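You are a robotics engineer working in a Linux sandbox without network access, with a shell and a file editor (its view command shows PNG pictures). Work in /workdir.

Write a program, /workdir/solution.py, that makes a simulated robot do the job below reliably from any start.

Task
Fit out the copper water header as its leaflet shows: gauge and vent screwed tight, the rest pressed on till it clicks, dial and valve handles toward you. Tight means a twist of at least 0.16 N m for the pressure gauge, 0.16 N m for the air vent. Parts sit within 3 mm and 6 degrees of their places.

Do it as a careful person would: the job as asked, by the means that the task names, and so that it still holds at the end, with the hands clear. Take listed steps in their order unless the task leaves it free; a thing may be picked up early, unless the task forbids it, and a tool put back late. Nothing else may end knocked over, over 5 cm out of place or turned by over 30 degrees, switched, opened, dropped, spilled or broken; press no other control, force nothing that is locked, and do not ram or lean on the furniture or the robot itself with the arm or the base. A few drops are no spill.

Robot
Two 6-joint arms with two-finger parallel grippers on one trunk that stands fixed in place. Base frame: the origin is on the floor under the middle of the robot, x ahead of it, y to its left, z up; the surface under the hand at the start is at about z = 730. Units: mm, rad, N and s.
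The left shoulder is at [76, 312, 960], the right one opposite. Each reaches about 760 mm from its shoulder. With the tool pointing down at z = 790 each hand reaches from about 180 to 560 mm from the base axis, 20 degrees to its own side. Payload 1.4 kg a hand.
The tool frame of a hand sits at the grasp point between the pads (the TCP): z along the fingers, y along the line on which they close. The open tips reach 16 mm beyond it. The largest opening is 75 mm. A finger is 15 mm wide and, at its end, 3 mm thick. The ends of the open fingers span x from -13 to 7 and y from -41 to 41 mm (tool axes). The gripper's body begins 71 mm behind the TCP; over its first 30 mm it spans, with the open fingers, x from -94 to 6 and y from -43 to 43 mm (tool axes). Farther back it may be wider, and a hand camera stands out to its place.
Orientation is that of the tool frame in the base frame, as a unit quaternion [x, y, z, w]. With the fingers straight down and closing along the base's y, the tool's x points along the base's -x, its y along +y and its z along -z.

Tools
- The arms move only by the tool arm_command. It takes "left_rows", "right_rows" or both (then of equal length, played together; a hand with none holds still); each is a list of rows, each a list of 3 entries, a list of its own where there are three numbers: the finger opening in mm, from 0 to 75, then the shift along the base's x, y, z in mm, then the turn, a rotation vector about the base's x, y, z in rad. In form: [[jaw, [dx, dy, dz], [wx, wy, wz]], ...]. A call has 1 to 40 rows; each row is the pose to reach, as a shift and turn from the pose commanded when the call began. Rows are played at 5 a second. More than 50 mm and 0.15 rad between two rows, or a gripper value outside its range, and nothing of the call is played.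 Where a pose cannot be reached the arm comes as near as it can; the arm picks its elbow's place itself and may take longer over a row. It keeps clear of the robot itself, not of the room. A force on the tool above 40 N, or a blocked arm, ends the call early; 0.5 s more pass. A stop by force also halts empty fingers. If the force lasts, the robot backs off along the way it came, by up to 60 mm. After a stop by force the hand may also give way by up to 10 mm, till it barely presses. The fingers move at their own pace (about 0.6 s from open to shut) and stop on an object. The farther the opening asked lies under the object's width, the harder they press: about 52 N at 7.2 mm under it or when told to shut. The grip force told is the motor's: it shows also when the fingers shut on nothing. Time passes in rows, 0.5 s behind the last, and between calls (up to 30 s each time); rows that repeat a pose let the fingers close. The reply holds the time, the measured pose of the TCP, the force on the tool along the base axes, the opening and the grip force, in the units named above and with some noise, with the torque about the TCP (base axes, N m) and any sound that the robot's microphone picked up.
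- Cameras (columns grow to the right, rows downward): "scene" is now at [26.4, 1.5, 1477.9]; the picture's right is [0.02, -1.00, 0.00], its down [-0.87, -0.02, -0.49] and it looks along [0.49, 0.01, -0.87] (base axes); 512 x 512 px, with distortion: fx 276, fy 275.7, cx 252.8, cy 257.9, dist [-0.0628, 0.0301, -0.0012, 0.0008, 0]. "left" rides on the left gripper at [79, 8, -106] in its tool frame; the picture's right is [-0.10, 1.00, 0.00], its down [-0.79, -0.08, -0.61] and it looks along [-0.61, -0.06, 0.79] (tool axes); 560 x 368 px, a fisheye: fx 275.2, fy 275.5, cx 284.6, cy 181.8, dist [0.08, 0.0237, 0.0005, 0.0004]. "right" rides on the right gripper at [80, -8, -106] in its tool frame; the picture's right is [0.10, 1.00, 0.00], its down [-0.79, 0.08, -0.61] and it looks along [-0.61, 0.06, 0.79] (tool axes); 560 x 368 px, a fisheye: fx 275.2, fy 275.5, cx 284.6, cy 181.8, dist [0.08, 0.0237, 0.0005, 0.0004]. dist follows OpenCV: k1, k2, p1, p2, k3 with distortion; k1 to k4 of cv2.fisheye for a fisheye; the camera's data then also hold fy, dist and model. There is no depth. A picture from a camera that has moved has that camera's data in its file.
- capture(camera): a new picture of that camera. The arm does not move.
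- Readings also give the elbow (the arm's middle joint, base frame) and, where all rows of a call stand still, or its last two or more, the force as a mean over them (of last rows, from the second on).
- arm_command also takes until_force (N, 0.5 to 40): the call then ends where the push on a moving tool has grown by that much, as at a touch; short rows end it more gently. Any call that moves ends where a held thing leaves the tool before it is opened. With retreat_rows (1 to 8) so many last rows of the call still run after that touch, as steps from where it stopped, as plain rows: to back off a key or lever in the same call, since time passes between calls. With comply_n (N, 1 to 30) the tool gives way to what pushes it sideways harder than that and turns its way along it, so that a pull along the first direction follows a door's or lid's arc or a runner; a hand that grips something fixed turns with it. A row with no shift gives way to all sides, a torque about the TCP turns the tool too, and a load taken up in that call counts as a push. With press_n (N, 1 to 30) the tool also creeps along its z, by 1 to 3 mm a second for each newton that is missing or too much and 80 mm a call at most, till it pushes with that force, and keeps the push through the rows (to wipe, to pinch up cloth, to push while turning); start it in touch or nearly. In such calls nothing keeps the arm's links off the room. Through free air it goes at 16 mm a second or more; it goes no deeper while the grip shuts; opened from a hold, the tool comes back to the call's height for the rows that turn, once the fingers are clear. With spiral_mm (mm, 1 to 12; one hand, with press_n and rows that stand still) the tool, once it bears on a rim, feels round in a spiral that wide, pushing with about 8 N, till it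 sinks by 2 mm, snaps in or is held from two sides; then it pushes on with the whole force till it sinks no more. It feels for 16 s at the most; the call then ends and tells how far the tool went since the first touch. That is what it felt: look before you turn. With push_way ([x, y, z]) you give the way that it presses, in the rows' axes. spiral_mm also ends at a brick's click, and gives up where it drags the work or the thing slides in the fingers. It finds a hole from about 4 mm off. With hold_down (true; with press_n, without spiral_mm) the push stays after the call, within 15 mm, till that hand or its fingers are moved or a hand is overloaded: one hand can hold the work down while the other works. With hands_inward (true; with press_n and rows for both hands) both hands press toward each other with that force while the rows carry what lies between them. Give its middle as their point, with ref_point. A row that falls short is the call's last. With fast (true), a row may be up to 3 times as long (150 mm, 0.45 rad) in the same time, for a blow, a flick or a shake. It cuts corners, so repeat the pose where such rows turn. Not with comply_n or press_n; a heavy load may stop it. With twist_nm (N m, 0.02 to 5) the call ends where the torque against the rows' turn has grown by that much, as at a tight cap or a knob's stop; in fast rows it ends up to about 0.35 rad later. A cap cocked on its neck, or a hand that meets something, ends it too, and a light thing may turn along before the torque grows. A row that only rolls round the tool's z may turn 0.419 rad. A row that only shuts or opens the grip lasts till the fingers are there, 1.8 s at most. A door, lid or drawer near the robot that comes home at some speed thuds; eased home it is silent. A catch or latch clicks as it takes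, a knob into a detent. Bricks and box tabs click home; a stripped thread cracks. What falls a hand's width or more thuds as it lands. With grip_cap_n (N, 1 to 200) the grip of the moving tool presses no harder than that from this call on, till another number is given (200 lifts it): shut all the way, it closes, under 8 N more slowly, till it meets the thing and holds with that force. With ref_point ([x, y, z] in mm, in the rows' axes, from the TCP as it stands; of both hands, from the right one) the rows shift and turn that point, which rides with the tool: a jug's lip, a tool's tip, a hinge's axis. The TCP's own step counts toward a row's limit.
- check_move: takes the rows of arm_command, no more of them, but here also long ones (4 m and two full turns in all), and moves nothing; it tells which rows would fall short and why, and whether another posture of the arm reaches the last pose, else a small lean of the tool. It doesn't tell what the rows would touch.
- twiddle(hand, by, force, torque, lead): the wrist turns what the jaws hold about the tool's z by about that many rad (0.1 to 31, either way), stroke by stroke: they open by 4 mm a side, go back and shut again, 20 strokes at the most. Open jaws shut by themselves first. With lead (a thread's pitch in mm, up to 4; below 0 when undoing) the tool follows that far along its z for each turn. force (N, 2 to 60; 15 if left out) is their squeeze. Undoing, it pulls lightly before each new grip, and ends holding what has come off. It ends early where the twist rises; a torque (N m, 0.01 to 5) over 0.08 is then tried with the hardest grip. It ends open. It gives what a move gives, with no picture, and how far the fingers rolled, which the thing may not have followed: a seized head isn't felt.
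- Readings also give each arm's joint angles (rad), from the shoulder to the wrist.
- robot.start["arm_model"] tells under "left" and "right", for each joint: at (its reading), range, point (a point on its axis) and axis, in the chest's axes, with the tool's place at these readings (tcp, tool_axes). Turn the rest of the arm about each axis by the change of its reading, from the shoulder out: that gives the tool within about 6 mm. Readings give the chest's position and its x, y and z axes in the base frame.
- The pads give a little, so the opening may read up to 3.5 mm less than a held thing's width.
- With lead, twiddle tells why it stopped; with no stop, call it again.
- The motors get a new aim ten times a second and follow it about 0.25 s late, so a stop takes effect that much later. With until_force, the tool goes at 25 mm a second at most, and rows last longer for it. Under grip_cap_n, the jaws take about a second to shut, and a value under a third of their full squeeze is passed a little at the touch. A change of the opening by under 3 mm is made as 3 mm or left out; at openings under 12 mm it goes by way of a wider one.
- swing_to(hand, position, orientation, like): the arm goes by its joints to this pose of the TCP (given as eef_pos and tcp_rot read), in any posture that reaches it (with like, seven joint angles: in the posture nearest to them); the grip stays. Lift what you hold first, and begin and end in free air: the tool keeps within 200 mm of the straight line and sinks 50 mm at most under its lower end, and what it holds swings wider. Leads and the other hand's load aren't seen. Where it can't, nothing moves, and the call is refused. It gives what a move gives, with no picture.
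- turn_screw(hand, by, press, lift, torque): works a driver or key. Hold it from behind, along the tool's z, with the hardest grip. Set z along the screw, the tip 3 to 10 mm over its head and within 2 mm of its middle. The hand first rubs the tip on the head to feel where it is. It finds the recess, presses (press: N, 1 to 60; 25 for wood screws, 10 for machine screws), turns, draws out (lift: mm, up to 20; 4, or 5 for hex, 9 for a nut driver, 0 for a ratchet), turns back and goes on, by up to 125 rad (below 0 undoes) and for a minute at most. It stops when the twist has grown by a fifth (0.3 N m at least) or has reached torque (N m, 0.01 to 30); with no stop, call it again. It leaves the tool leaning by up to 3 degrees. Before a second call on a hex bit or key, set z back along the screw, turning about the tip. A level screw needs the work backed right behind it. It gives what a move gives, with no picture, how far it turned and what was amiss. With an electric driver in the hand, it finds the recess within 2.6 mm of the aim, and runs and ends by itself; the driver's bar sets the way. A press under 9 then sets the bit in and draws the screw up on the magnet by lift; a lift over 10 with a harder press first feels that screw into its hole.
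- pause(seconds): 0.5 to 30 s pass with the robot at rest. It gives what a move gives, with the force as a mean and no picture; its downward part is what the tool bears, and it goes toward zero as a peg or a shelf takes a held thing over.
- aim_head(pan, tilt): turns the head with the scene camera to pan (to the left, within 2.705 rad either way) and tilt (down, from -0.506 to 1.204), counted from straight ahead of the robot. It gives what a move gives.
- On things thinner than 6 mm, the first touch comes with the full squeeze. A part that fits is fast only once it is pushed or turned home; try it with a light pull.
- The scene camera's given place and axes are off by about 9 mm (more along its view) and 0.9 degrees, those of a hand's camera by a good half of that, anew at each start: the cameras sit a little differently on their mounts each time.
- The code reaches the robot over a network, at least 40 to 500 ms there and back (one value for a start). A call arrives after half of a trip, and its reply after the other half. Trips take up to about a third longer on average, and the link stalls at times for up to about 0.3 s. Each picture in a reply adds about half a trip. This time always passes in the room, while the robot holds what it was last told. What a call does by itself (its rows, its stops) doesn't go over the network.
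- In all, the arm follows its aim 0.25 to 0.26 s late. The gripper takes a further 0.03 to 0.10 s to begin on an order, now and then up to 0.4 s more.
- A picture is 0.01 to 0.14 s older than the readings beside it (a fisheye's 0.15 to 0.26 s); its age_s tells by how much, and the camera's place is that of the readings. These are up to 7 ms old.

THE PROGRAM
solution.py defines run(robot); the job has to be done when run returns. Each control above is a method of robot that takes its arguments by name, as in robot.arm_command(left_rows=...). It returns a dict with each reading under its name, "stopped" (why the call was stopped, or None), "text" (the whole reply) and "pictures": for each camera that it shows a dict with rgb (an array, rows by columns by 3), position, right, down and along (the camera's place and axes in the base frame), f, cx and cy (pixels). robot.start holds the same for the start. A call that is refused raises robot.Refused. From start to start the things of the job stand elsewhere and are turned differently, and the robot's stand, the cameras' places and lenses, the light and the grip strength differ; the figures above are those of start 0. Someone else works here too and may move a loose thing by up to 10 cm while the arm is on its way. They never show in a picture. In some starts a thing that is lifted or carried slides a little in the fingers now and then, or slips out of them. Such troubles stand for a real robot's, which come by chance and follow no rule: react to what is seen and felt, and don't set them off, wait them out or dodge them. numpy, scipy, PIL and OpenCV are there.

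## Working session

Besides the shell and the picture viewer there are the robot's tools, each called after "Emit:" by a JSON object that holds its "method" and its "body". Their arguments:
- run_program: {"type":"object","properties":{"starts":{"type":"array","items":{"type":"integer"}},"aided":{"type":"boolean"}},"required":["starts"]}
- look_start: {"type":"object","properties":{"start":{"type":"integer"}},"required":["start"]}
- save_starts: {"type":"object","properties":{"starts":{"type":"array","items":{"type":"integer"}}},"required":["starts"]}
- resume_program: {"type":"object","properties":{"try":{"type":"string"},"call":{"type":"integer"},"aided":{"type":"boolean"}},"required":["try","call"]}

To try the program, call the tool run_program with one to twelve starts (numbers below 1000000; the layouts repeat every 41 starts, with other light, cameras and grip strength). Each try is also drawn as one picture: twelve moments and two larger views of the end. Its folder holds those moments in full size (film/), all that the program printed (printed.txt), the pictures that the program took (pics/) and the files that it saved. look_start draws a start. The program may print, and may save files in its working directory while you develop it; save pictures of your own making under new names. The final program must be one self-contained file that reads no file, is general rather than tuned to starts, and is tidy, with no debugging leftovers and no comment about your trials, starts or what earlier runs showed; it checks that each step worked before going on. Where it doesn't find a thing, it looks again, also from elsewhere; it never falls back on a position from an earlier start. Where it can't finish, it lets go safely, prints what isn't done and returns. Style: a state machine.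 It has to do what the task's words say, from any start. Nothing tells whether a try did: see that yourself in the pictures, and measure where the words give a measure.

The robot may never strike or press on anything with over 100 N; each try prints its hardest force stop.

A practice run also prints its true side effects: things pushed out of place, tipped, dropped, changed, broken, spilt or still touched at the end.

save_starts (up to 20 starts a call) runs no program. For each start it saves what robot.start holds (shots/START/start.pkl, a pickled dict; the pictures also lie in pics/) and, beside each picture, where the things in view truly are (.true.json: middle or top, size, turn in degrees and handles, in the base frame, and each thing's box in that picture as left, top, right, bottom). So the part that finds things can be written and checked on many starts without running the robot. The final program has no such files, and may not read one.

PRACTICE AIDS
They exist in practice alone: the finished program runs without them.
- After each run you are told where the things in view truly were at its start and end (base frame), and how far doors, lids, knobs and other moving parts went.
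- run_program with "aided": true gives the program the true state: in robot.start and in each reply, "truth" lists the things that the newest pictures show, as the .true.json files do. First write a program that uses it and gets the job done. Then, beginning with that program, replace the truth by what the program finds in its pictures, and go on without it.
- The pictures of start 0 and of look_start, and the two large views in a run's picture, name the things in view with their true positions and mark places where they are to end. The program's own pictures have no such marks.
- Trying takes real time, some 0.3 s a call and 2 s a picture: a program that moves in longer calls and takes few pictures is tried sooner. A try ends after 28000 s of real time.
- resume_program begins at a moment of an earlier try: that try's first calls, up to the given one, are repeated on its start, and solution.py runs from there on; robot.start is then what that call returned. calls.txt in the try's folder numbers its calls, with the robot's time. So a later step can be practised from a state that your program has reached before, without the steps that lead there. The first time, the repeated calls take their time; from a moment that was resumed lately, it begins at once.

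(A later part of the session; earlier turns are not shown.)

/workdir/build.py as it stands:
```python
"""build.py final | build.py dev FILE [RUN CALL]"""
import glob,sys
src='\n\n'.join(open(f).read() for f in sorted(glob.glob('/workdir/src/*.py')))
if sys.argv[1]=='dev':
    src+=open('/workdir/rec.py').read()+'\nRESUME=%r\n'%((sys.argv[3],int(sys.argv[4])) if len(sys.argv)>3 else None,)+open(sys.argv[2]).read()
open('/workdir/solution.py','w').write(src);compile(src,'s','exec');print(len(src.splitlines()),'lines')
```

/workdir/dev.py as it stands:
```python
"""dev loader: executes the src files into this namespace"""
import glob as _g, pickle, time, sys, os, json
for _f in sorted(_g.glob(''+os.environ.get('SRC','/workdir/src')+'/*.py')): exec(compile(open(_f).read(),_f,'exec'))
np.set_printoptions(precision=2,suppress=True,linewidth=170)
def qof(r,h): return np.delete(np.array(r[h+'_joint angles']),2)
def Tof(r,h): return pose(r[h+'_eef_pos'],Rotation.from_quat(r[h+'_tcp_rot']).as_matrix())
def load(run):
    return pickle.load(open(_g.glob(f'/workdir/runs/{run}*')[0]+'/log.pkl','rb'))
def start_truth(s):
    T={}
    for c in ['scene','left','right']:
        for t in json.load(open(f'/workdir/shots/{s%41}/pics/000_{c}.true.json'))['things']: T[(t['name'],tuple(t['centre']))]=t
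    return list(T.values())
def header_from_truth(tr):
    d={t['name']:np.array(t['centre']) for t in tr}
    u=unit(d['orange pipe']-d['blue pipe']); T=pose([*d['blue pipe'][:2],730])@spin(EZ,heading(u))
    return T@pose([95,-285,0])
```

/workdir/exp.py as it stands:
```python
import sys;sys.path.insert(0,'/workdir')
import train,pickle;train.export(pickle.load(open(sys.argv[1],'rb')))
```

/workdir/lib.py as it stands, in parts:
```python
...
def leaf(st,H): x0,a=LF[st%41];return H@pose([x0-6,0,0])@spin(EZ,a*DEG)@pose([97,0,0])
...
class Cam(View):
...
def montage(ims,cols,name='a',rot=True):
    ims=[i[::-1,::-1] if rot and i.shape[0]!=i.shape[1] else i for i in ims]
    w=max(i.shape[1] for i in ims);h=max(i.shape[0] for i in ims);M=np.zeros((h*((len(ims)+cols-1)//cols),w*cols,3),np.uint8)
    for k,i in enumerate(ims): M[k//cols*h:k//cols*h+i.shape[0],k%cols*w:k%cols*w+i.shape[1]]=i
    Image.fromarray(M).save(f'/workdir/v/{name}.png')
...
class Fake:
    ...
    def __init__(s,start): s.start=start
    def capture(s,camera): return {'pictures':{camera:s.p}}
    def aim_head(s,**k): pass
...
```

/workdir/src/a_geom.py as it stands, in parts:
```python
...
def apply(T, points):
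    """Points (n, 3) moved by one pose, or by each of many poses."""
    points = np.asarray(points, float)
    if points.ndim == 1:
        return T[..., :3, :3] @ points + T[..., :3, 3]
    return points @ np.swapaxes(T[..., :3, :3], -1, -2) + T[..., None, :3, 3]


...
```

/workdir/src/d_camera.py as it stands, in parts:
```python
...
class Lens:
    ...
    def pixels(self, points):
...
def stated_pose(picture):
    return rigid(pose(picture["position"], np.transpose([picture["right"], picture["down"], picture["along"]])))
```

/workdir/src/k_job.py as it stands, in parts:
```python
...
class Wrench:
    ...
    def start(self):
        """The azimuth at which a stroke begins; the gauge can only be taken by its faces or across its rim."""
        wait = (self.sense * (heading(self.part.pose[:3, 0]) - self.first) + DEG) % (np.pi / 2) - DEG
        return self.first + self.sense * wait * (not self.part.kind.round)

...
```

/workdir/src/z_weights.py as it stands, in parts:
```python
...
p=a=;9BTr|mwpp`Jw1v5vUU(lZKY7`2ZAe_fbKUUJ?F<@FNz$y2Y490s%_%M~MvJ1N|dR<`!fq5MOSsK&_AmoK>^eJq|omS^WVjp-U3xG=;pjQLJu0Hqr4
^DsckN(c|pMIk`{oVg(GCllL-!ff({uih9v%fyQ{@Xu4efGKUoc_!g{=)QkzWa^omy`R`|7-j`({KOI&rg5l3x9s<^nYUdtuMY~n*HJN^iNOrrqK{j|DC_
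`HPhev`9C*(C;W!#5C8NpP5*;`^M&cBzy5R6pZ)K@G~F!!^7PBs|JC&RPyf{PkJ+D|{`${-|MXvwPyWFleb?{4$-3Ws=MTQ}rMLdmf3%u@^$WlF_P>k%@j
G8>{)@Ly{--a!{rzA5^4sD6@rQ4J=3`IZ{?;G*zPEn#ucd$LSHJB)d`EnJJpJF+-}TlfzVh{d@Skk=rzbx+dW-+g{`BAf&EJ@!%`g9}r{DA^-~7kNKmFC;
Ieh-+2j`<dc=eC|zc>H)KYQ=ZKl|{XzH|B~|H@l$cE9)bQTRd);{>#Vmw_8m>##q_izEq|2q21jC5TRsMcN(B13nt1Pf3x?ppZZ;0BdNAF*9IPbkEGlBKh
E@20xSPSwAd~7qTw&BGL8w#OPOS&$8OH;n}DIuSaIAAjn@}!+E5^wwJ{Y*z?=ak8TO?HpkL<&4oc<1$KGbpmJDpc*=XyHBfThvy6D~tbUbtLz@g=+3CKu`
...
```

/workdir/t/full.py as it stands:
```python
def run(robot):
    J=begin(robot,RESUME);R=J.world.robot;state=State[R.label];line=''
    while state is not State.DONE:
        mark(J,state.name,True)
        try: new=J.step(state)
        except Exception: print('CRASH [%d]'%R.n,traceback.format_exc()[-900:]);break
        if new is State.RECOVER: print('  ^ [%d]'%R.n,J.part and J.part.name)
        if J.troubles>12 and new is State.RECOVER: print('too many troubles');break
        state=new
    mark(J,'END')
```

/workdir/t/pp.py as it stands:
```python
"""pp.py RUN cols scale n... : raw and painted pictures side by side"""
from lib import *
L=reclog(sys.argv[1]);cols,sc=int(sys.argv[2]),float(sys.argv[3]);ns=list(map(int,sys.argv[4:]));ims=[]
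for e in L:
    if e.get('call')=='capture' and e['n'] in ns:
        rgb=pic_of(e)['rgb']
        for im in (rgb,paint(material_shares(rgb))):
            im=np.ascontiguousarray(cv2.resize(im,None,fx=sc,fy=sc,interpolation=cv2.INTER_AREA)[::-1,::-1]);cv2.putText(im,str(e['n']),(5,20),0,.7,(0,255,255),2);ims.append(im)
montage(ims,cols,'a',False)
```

```bash
cd /workdir; cat src/a_geom.py src/d_camera.py src/e_classifier.py; head -c 600 src/z_weights.py; sleep 500; tail -3 train4.txt
```

```text
import base64
import zlib
from enum import Enum
from functools import lru_cache

import cv2
import numpy as np
from scipy.linalg import block_diag
from scipy.spatial import ConvexHull
from scipy.spatial.transform import Rotation

# --------------------------------------------------------------------------
# Poses are 4 x 4 matrices; lengths are in mm and angles in rad.
# --------------------------------------------------------------------------

EX, EY, EZ = np.eye(3)
DEG = np.pi / 180


def unit(v):
    return v / (np.linalg.norm(v, axis=-1, keepdims=True) + 1e-12)


def wrap(angle):
    return (angle + np.pi) % (2 * np.pi) - np.pi


def angle_between(a, b):
    return np.arccos(np.clip((unit(a) * unit(b)).sum(-1), -1, 1))


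def turn(rotvec):
    rotvec = np.asarray(rotvec, float)
    return Rotation.from_rotvec(rotvec.reshape(-1, 3)).as_matrix().reshape(rotvec.shape + (3,))


def rotvec_of(R):
    return Rotation.from_matrix(R[..., :3, :3].reshape(-1, 3, 3)).as_rotvec().reshape(R.shape[:-2] + (3,))


def pose(p=(0, 0, 0), R=np.eye(3)):
    p, R = np.asarray(p, float), np.asarray(R, float)
    T = np.zeros(np.broadcast_shapes(p.shape[:-1], R.shape[:-2]) + (4, 4))
    T[..., :3, :3], T[..., :3, 3], T[..., 3, 3] = R, p, 1
    return T


def spin(axis, angle):
    angle, K = np.asarray(angle, float)[..., None, None], np.cross(np.eye(3), axis)
    return pose(R=np.eye(3) + np.sin(angle) * K + (1 - np.cos(angle)) * (K @ K))


def inv(T):
    Rt = np.swapaxes(T[..., :3, :3], -1, -2)
    return pose(-(Rt @ T[..., :3, 3:])[..., 0], Rt)


def rigid(T):
    """The pose, rid of the rounding errors that would grow from fit to fit."""
    return pose(T[:3, 3], turn(rotvec_of(T)))


def apply(T, points):
    """Points (n, 3) moved by one pose, or by each of many poses."""
    points = np.asarray(points, float)
    if points.ndim == 1:
        return T[..., :3, :3] @ points + T[..., :3, 3]
    return points @ np.swapaxes(T[..., :3, :3], -1, -2) + T[..., None, :3, 3]


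def nudge(shift, rotvec, centre):
    """The motion that turns about centre and then shifts."""
    R = turn(rotvec)
    return pose(np.asarray(shift) + centre - R @ centre, R)


def spread_of(shift, turn_, axes=np.eye(3)):
    """The covariance of a [shift, turn] with these standard deviations along the axes."""
    return block_diag(*(axes[:3, :3] @ np.diag(np.broadcast_to(a, 3) ** 2) @ axes[:3, :3].T for a in (shift, turn_)))


def difference(T, origin, centre):
    """The [shift, turn] that nudge needs to bring origin to T."""
    motion = T @ inv(origin)
    return np.concatenate([apply(motion, centre) - centre, rotvec_of(motion)], -1)


def line(start, goal, step, swing):
    """Poses from start (left out) straight to goal, at most step and swing apart."""
    move = difference(goal, start, start[:3, 3])
    count = 1 + int(max(np.linalg.norm(move[:3]) / step, np.linalg.norm(move[3:]) / swing))
    moves = np.outer(np.arange(1, count + 1) / count, move)
    return nudge(moves[:, :3], moves[:, 3:], start[:3, 3]) @ start


def raised(T, height):
    return pose([0, 0, height]) @ T


def frame_along(z, x_hint=EX):
    """A rotation whose z axis is z and whose x axis is near x_hint."""
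    z = unit(np.asarray(z, float))
    y = np.cross(z, x_hint)
    y = unit(y if np.linalg.norm(y) > 1e-6 else np.cross(z, EY))
    return np.stack([np.cross(y, z), y, z], 1)


def heading(v):
    return np.arctan2(v[..., 1], v[..., 0])


def grid(*axes):
    """Every combination of the given values, as one flat array for each axis."""
    return [a.ravel() for a in np.meshgrid(*axes, indexing="ij")]
# --------------------------------------------------------------------------
# Cameras
# --------------------------------------------------------------------------

class Lens:
    """Maps between pixels and directions in the camera's frame (x right, y down, z ahead)."""

    def __init__(self, picture):
        self.focal = np.array([picture["f"], picture["fy"]], np.float32)
        self.middle = np.array([picture["cx"], picture["cy"]], np.float32)
        self.dist, self.fisheye = [float(k) for k in picture["dist"]], picture["model"] == "fisheye"
        self.size = np.array(picture["rgb"].shape[1::-1])

    def _bend(self, x, y):
        k, r2 = self.dist, x * x + y * y
        if self.fisheye:
            gain = 1 + r2 * (k[0] + r2 * (k[1] + r2 * (k[2] + r2 * k[3])))
            return np.stack([x * gain, y * gain], -1)
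        gain = 1 + r2 * (k[0] + r2 * (k[1] + r2 * k[4]))
        return np.stack([x * gain + 2 * k[2] * x * y + k[3] * (r2 + 2 * x * x),
                         y * gain + 2 * k[3] * x * y + k[2] * (r2 + 2 * y * y)], -1)

    def pixels(self, points):
        x, y, z = points[..., 0], points[..., 1], points[..., 2]
        if self.fisheye:
            r = np.hypot(x, y) + 1e-9
            scale = np.arctan2(r, z) / r
        else:
            scale = 1 / np.maximum(z, 0.3 * np.hypot(x, y) + 1e-6)
        return self._bend(x * scale, y * scale) * self.focal + self.middle

    def rays(self, pixels):
        goal = (np.asarray(pixels, float) - self.middle) / self.focal
        p = goal.copy()
        for _ in range(8):
            p += 0.85 * (goal - self._bend(p[..., 0], p[..., 1]))
        if self.fisheye:
            a = np.linalg.norm(p, axis=-1, keepdims=True) + 1e-9
            return np.concatenate([p * np.sin(a) / a, np.cos(a)], -1)
        return unit(np.concatenate([p, np.ones_like(p[..., :1])], -1))

    def inside(self, pixels, margin=0):
        return ((pixels >= margin) & (pixels <= self.size - 1 - margin)).all(-1)


def stated_pose(picture):
    return rigid(pose(picture["position"], np.transpose([picture["right"], picture["down"], picture["along"]])))
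# --------------------------------------------------------------------------
# A small U-Net tells each pixel's material.  Its weights stand at the end of this file.
# --------------------------------------------------------------------------

# Each layer's window (2 halves the picture), its inputs and its outputs.
LAYERS = [(3, 3, 12), (2, 12, 24), (3, 24, 24), (2, 24, 32), (3, 32, 32), (2, 32, 32), (3, 32, 32), (2, 32, 32),
          (3, 32, 32), (3, 32, 32), (3, 32, 32), (3, 32, 24), (3, 24, 12), (3, 12, 16), (1, 16, MATERIALS)]


@lru_cache(None)
def network():
    data, layers = zlib.decompress(base64.b85decode("".join(WEIGHTS.split()))), []
    for window, inputs, outputs in LAYERS:
        scale, bias = np.frombuffer(data, np.float32, 2 * outputs).reshape(2, outputs)
        steps = np.frombuffer(data, np.int8, window * window * inputs * outputs, 8 * outputs)
        layers.append((steps.reshape(window, window, inputs, outputs) * scale, bias))
        data = data[8 * outputs + len(steps):]
    return layers


def features(rgb):
    r, g, b = np.moveaxis(np.log(rgb.astype(np.float32) + 10), -1, 0)
    return np.stack([(r + g + b) / 2 - 7, 3 * (r - g) - 0.5, 2 * (g - b) - 0.5], -1)


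def material_shares(rgb):
    """For each pixel, the share (0 to 255) that each material has in it."""
    layers = iter(network())

    def layer(x, floor=0.0):
        weights, bias = next(layers)
        n, (h, w) = len(weights), x.shape[:2]
        x, stride = np.pad(x, ((n // 3,), (n // 3,), (0,))), 2 if n == 2 else 1
        taps = (x[i:i + h:stride, j:j + w:stride] @ weights[i, j] for i in range(n) for j in range(n))
        return np.maximum(sum(taps) + bias, floor)

    def doubled(x):
        return x.repeat(2, 0).repeat(2, 1)

    h, w = rgb.shape[:2]
    levels = [layer(features(np.pad(rgb, ((8, 8 + -h % 16), (8, 8 + -w % 16), (0, 0)), "edge")))]
    for _ in range(4):
        levels.append(layer(layer(levels[-1])))
    x = layer(levels.pop())
    for skipped in levels[::-1]:
        x = layer(doubled(x) + skipped)
    x = layer(x, -np.inf)[8:8 + h, 8:8 + w]
    x = np.exp(x - x.max(-1, keepdims=True))
    return (255 * x / x.sum(-1, keepdims=True) + 0.5).astype(np.uint8)
# The weights of material_shares: for each layer its scales, its biases and its 8-bit steps.
WEIGHTS = """
c-kDhd6cAUUf21o@BYS?8JStjt-JK?9k3ge9__dVt*EUC1MV}7jw32AM;$$YFfa(Tj0(u8fP)C5vMHjYOpi8>+-eS^Vszi`yVPD;xo7P0#=9@iKF{^Ps&k
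?;BA(~>`+h&4sK~$c$JZbKWc<;|cc^gkr~cZ#kAKyl=|28l{~@0IoA=?#KfM22C$E0{hbD{vtv~s~`{Kzzxi_4A@Vo!^-T(gar|tpqA75L9FZ}8+l;pE7e
dcTL{>(r7wbwp1{nXvB{`%j3?_d4v-*fL*e&x&V#((e|?`hhr+w3=;wfaK`>xh}854#ZFM23-4hFyltoue@L=y-bjW7q!0NBn~iJLhu0GoB7uRKNVzVBB(
fHX1|tv9yU{9>nqe)&60}4}m)(5ih%F;~oLIr!>LA7PaL*i<|d+%z1Cgjnn8x>@}27cMx88*W0-NF~4}>%?|}*JguvnAKOiFgq1S*?6;8k%^NT;-&~e%-`
p_OD|s05ciwhihH1q8831 0.37 0.3584
9598 0.40 0.3404
10374 0.43 0.3547
```

```bash
cd /workdir; grep -n "def \|^[A-Z_]* *=" dev.py | head -20; ls shots | wc -l; ls shots/5 shots/5/pics; cat > t/leafall.py <<'E'
from lib import *
ims=[]
for st in range(41):
    S=pickle.load(open('/workdir/shots/%d/start.pkl'%st,'rb'));p=S['pictures']['scene'];H=header_from_truth(start_truth(st))
    v=Cam(p,stated_pose(p));T=leaf(st,H)
    y,s=np.meshgrid(np.linspace(225,-225,240),np.linspace(1.05,-.05,150))
    P=np.stack([143*s,y,3+260*s],-1).reshape(-1,3);px=v.pixels(apply(T,P)).reshape(150,240,2).astype(np.float32)
    im=cv2.remap(p['rgb'],px[...,0],px[...,1],cv2.INTER_CUBIC);im=np.clip(im*(235/np.percentile(im.reshape(-1,3),85,axis=0)),0,255).astype(np.uint8)
    cv2.putText(im,str(st),(2,14),0,.5,(255,0,255),1);ims.append(im)
montage(ims,7,'a',False)
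E
./py t/leafall.py
```

```text
5:def qof(r,h): return np.delete(np.array(r[h+'_joint angles']),2)
6:def Tof(r,h): return pose(r[h+'_eef_pos'],Rotation.from_quat(r[h+'_tcp_rot']).as_matrix())
7:def load(run):
9:def start_truth(s):
14:def header_from_truth(tr):
45
shots/5:
pics
start.pkl

shots/5/pics:
000_left.json
000_left.png
000_left.true.json
000_right.json
000_right.png
000_right.true.json
000_scene.json
000_scene.png
000_scene.true.json
```

View /workdir/v/a.png

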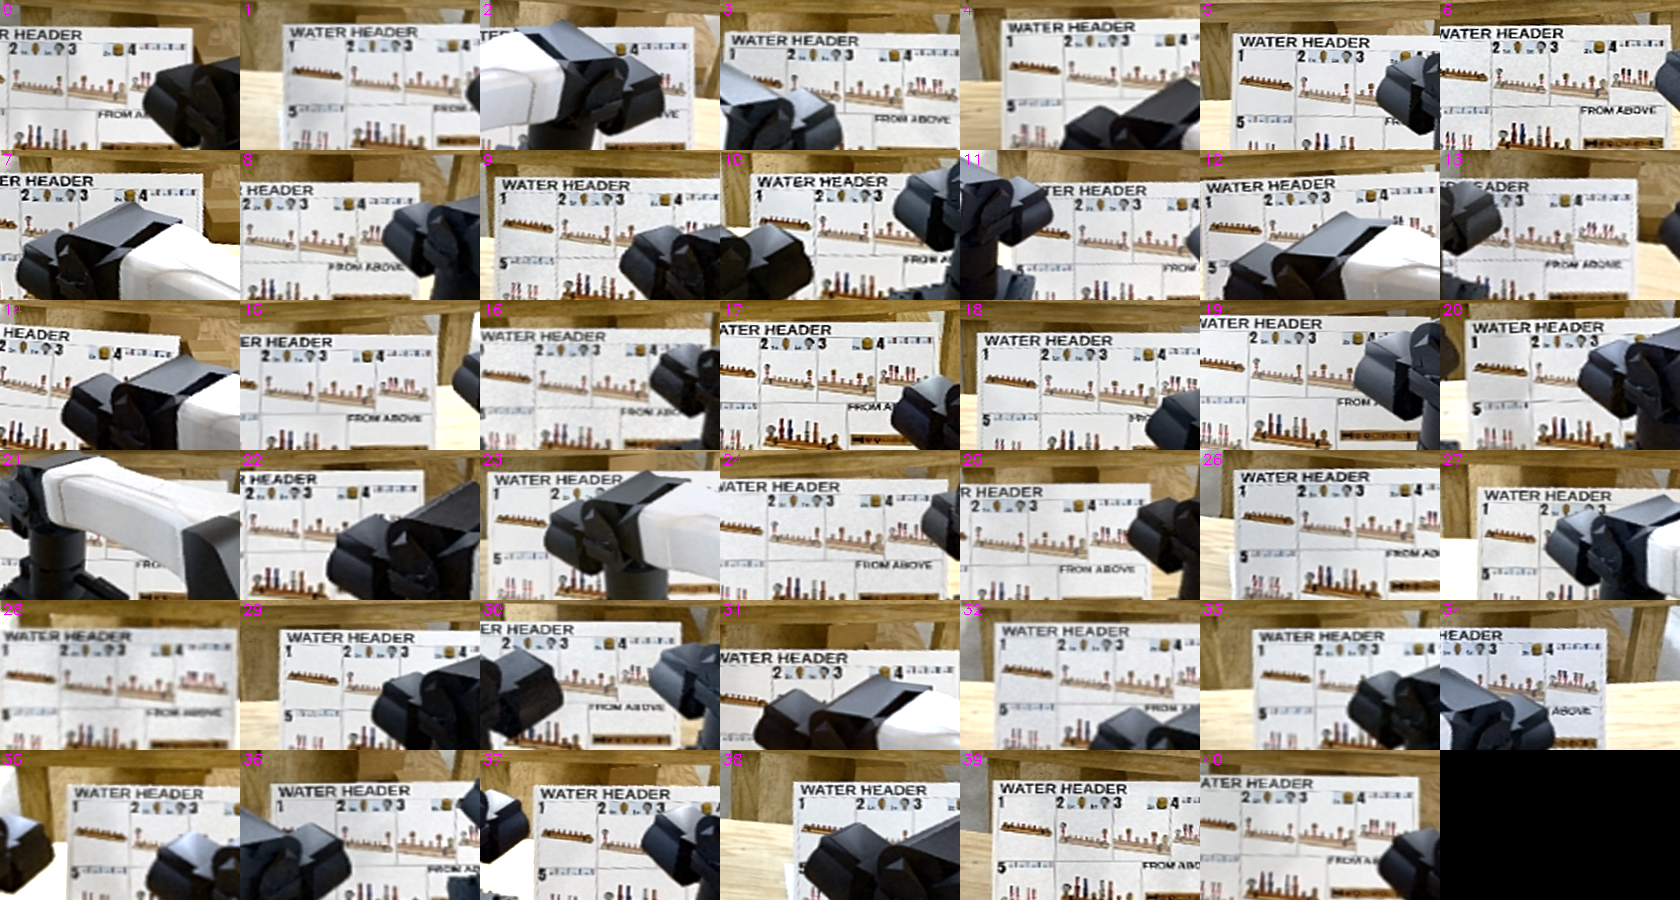

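```bash
cd /workdir; sed -i 's/np.linspace(225,-225,240),np.linspace(1.05,-.05,150)/np.linspace(215,-165,240),np.linspace(.35,-.5,150)/' t/leafall.py; ./py t/leafall.py
```

```text
(no output)
```

View /workdir/v/a.png

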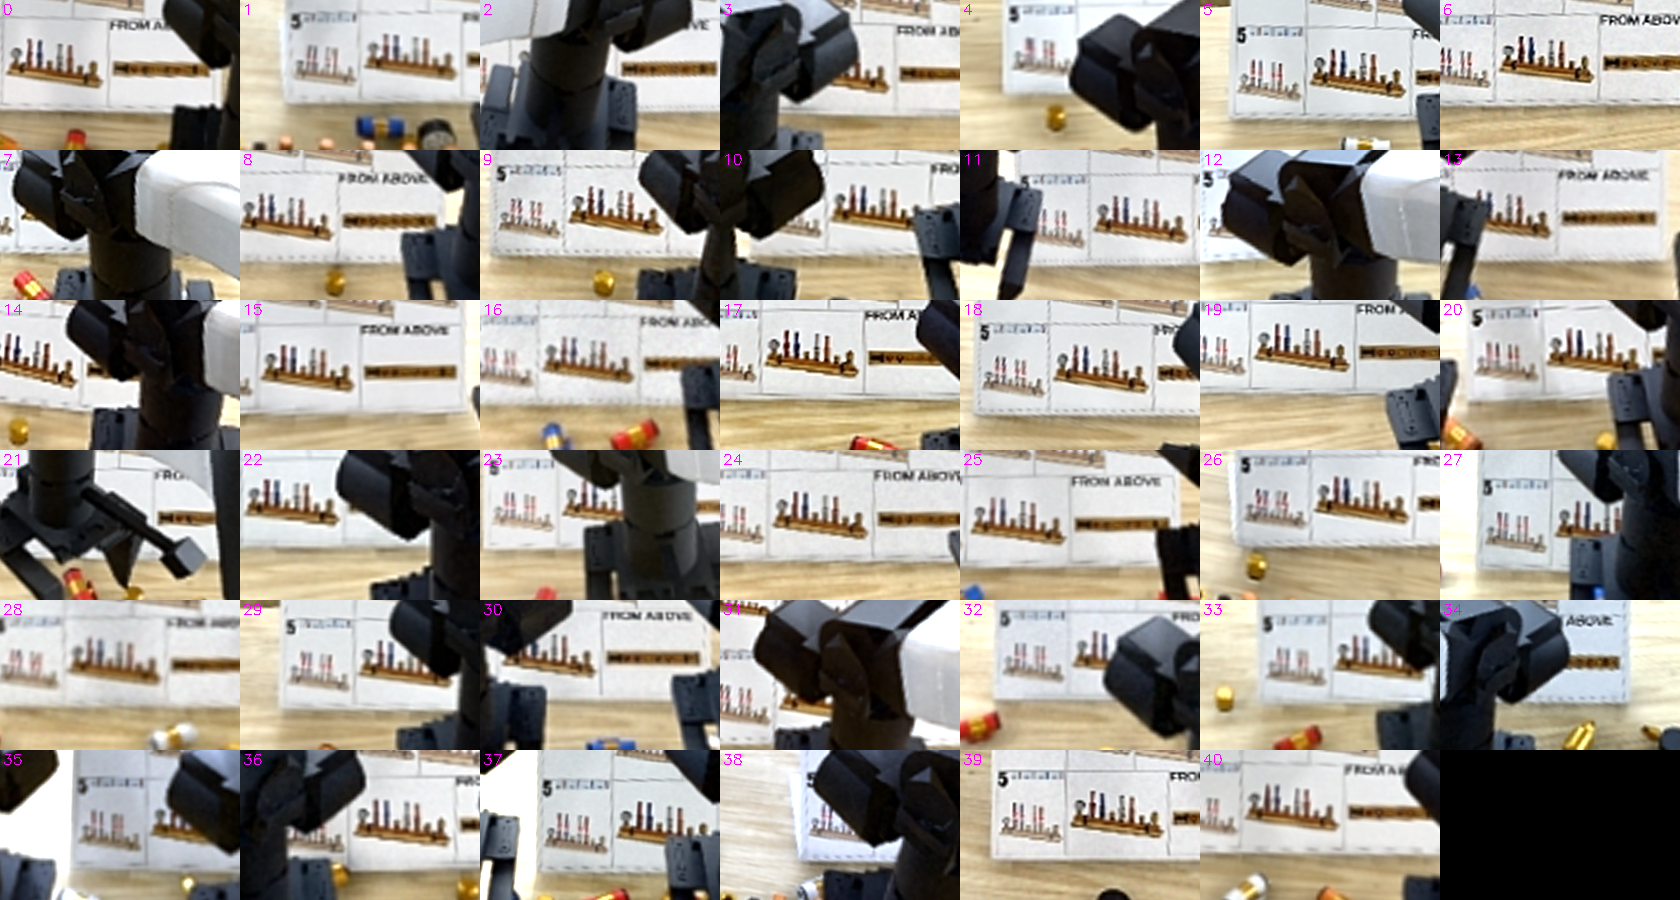

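```bash
cd /workdir; while pgrep -f train.py >/dev/null; do sleep 20; done; tail -3 train4.txt
```

```text
Still running in the background as job /tmp/bash_jobs.1000/ceec88fc18c4 (pid 10209).
```

```bash
cd /workdir; kill -- -$(cat /tmp/bash_jobs.1000/ceec88fc18c4/pid); tail -2 train4.txt; ps aux | grep train | head -4 | cut -c1-150
```

```text
17929 0.73 0.3015
18689 0.77 0.3002
agent    10551  0.0  0.0   4320  2660 ?        S    01:21   0:00 grep train
```

```bash
cd /workdir; sleep 570; tail -1 train4.txt
```

```text
22458 0.93 0.2724
```

```bash
cd /workdir; while kill -0 9946 2>/dev/null; do sleep 5; done; tail -1 train4.txt; cp src/z_weights.py old/z_weights3.py; ./py exp.py net4.pkl; ./py t/pp.py 039_start45 4 0.7 941 954 1012 1032 1040 939 946 1194
```

```text
22942 0.97 0.2773
```

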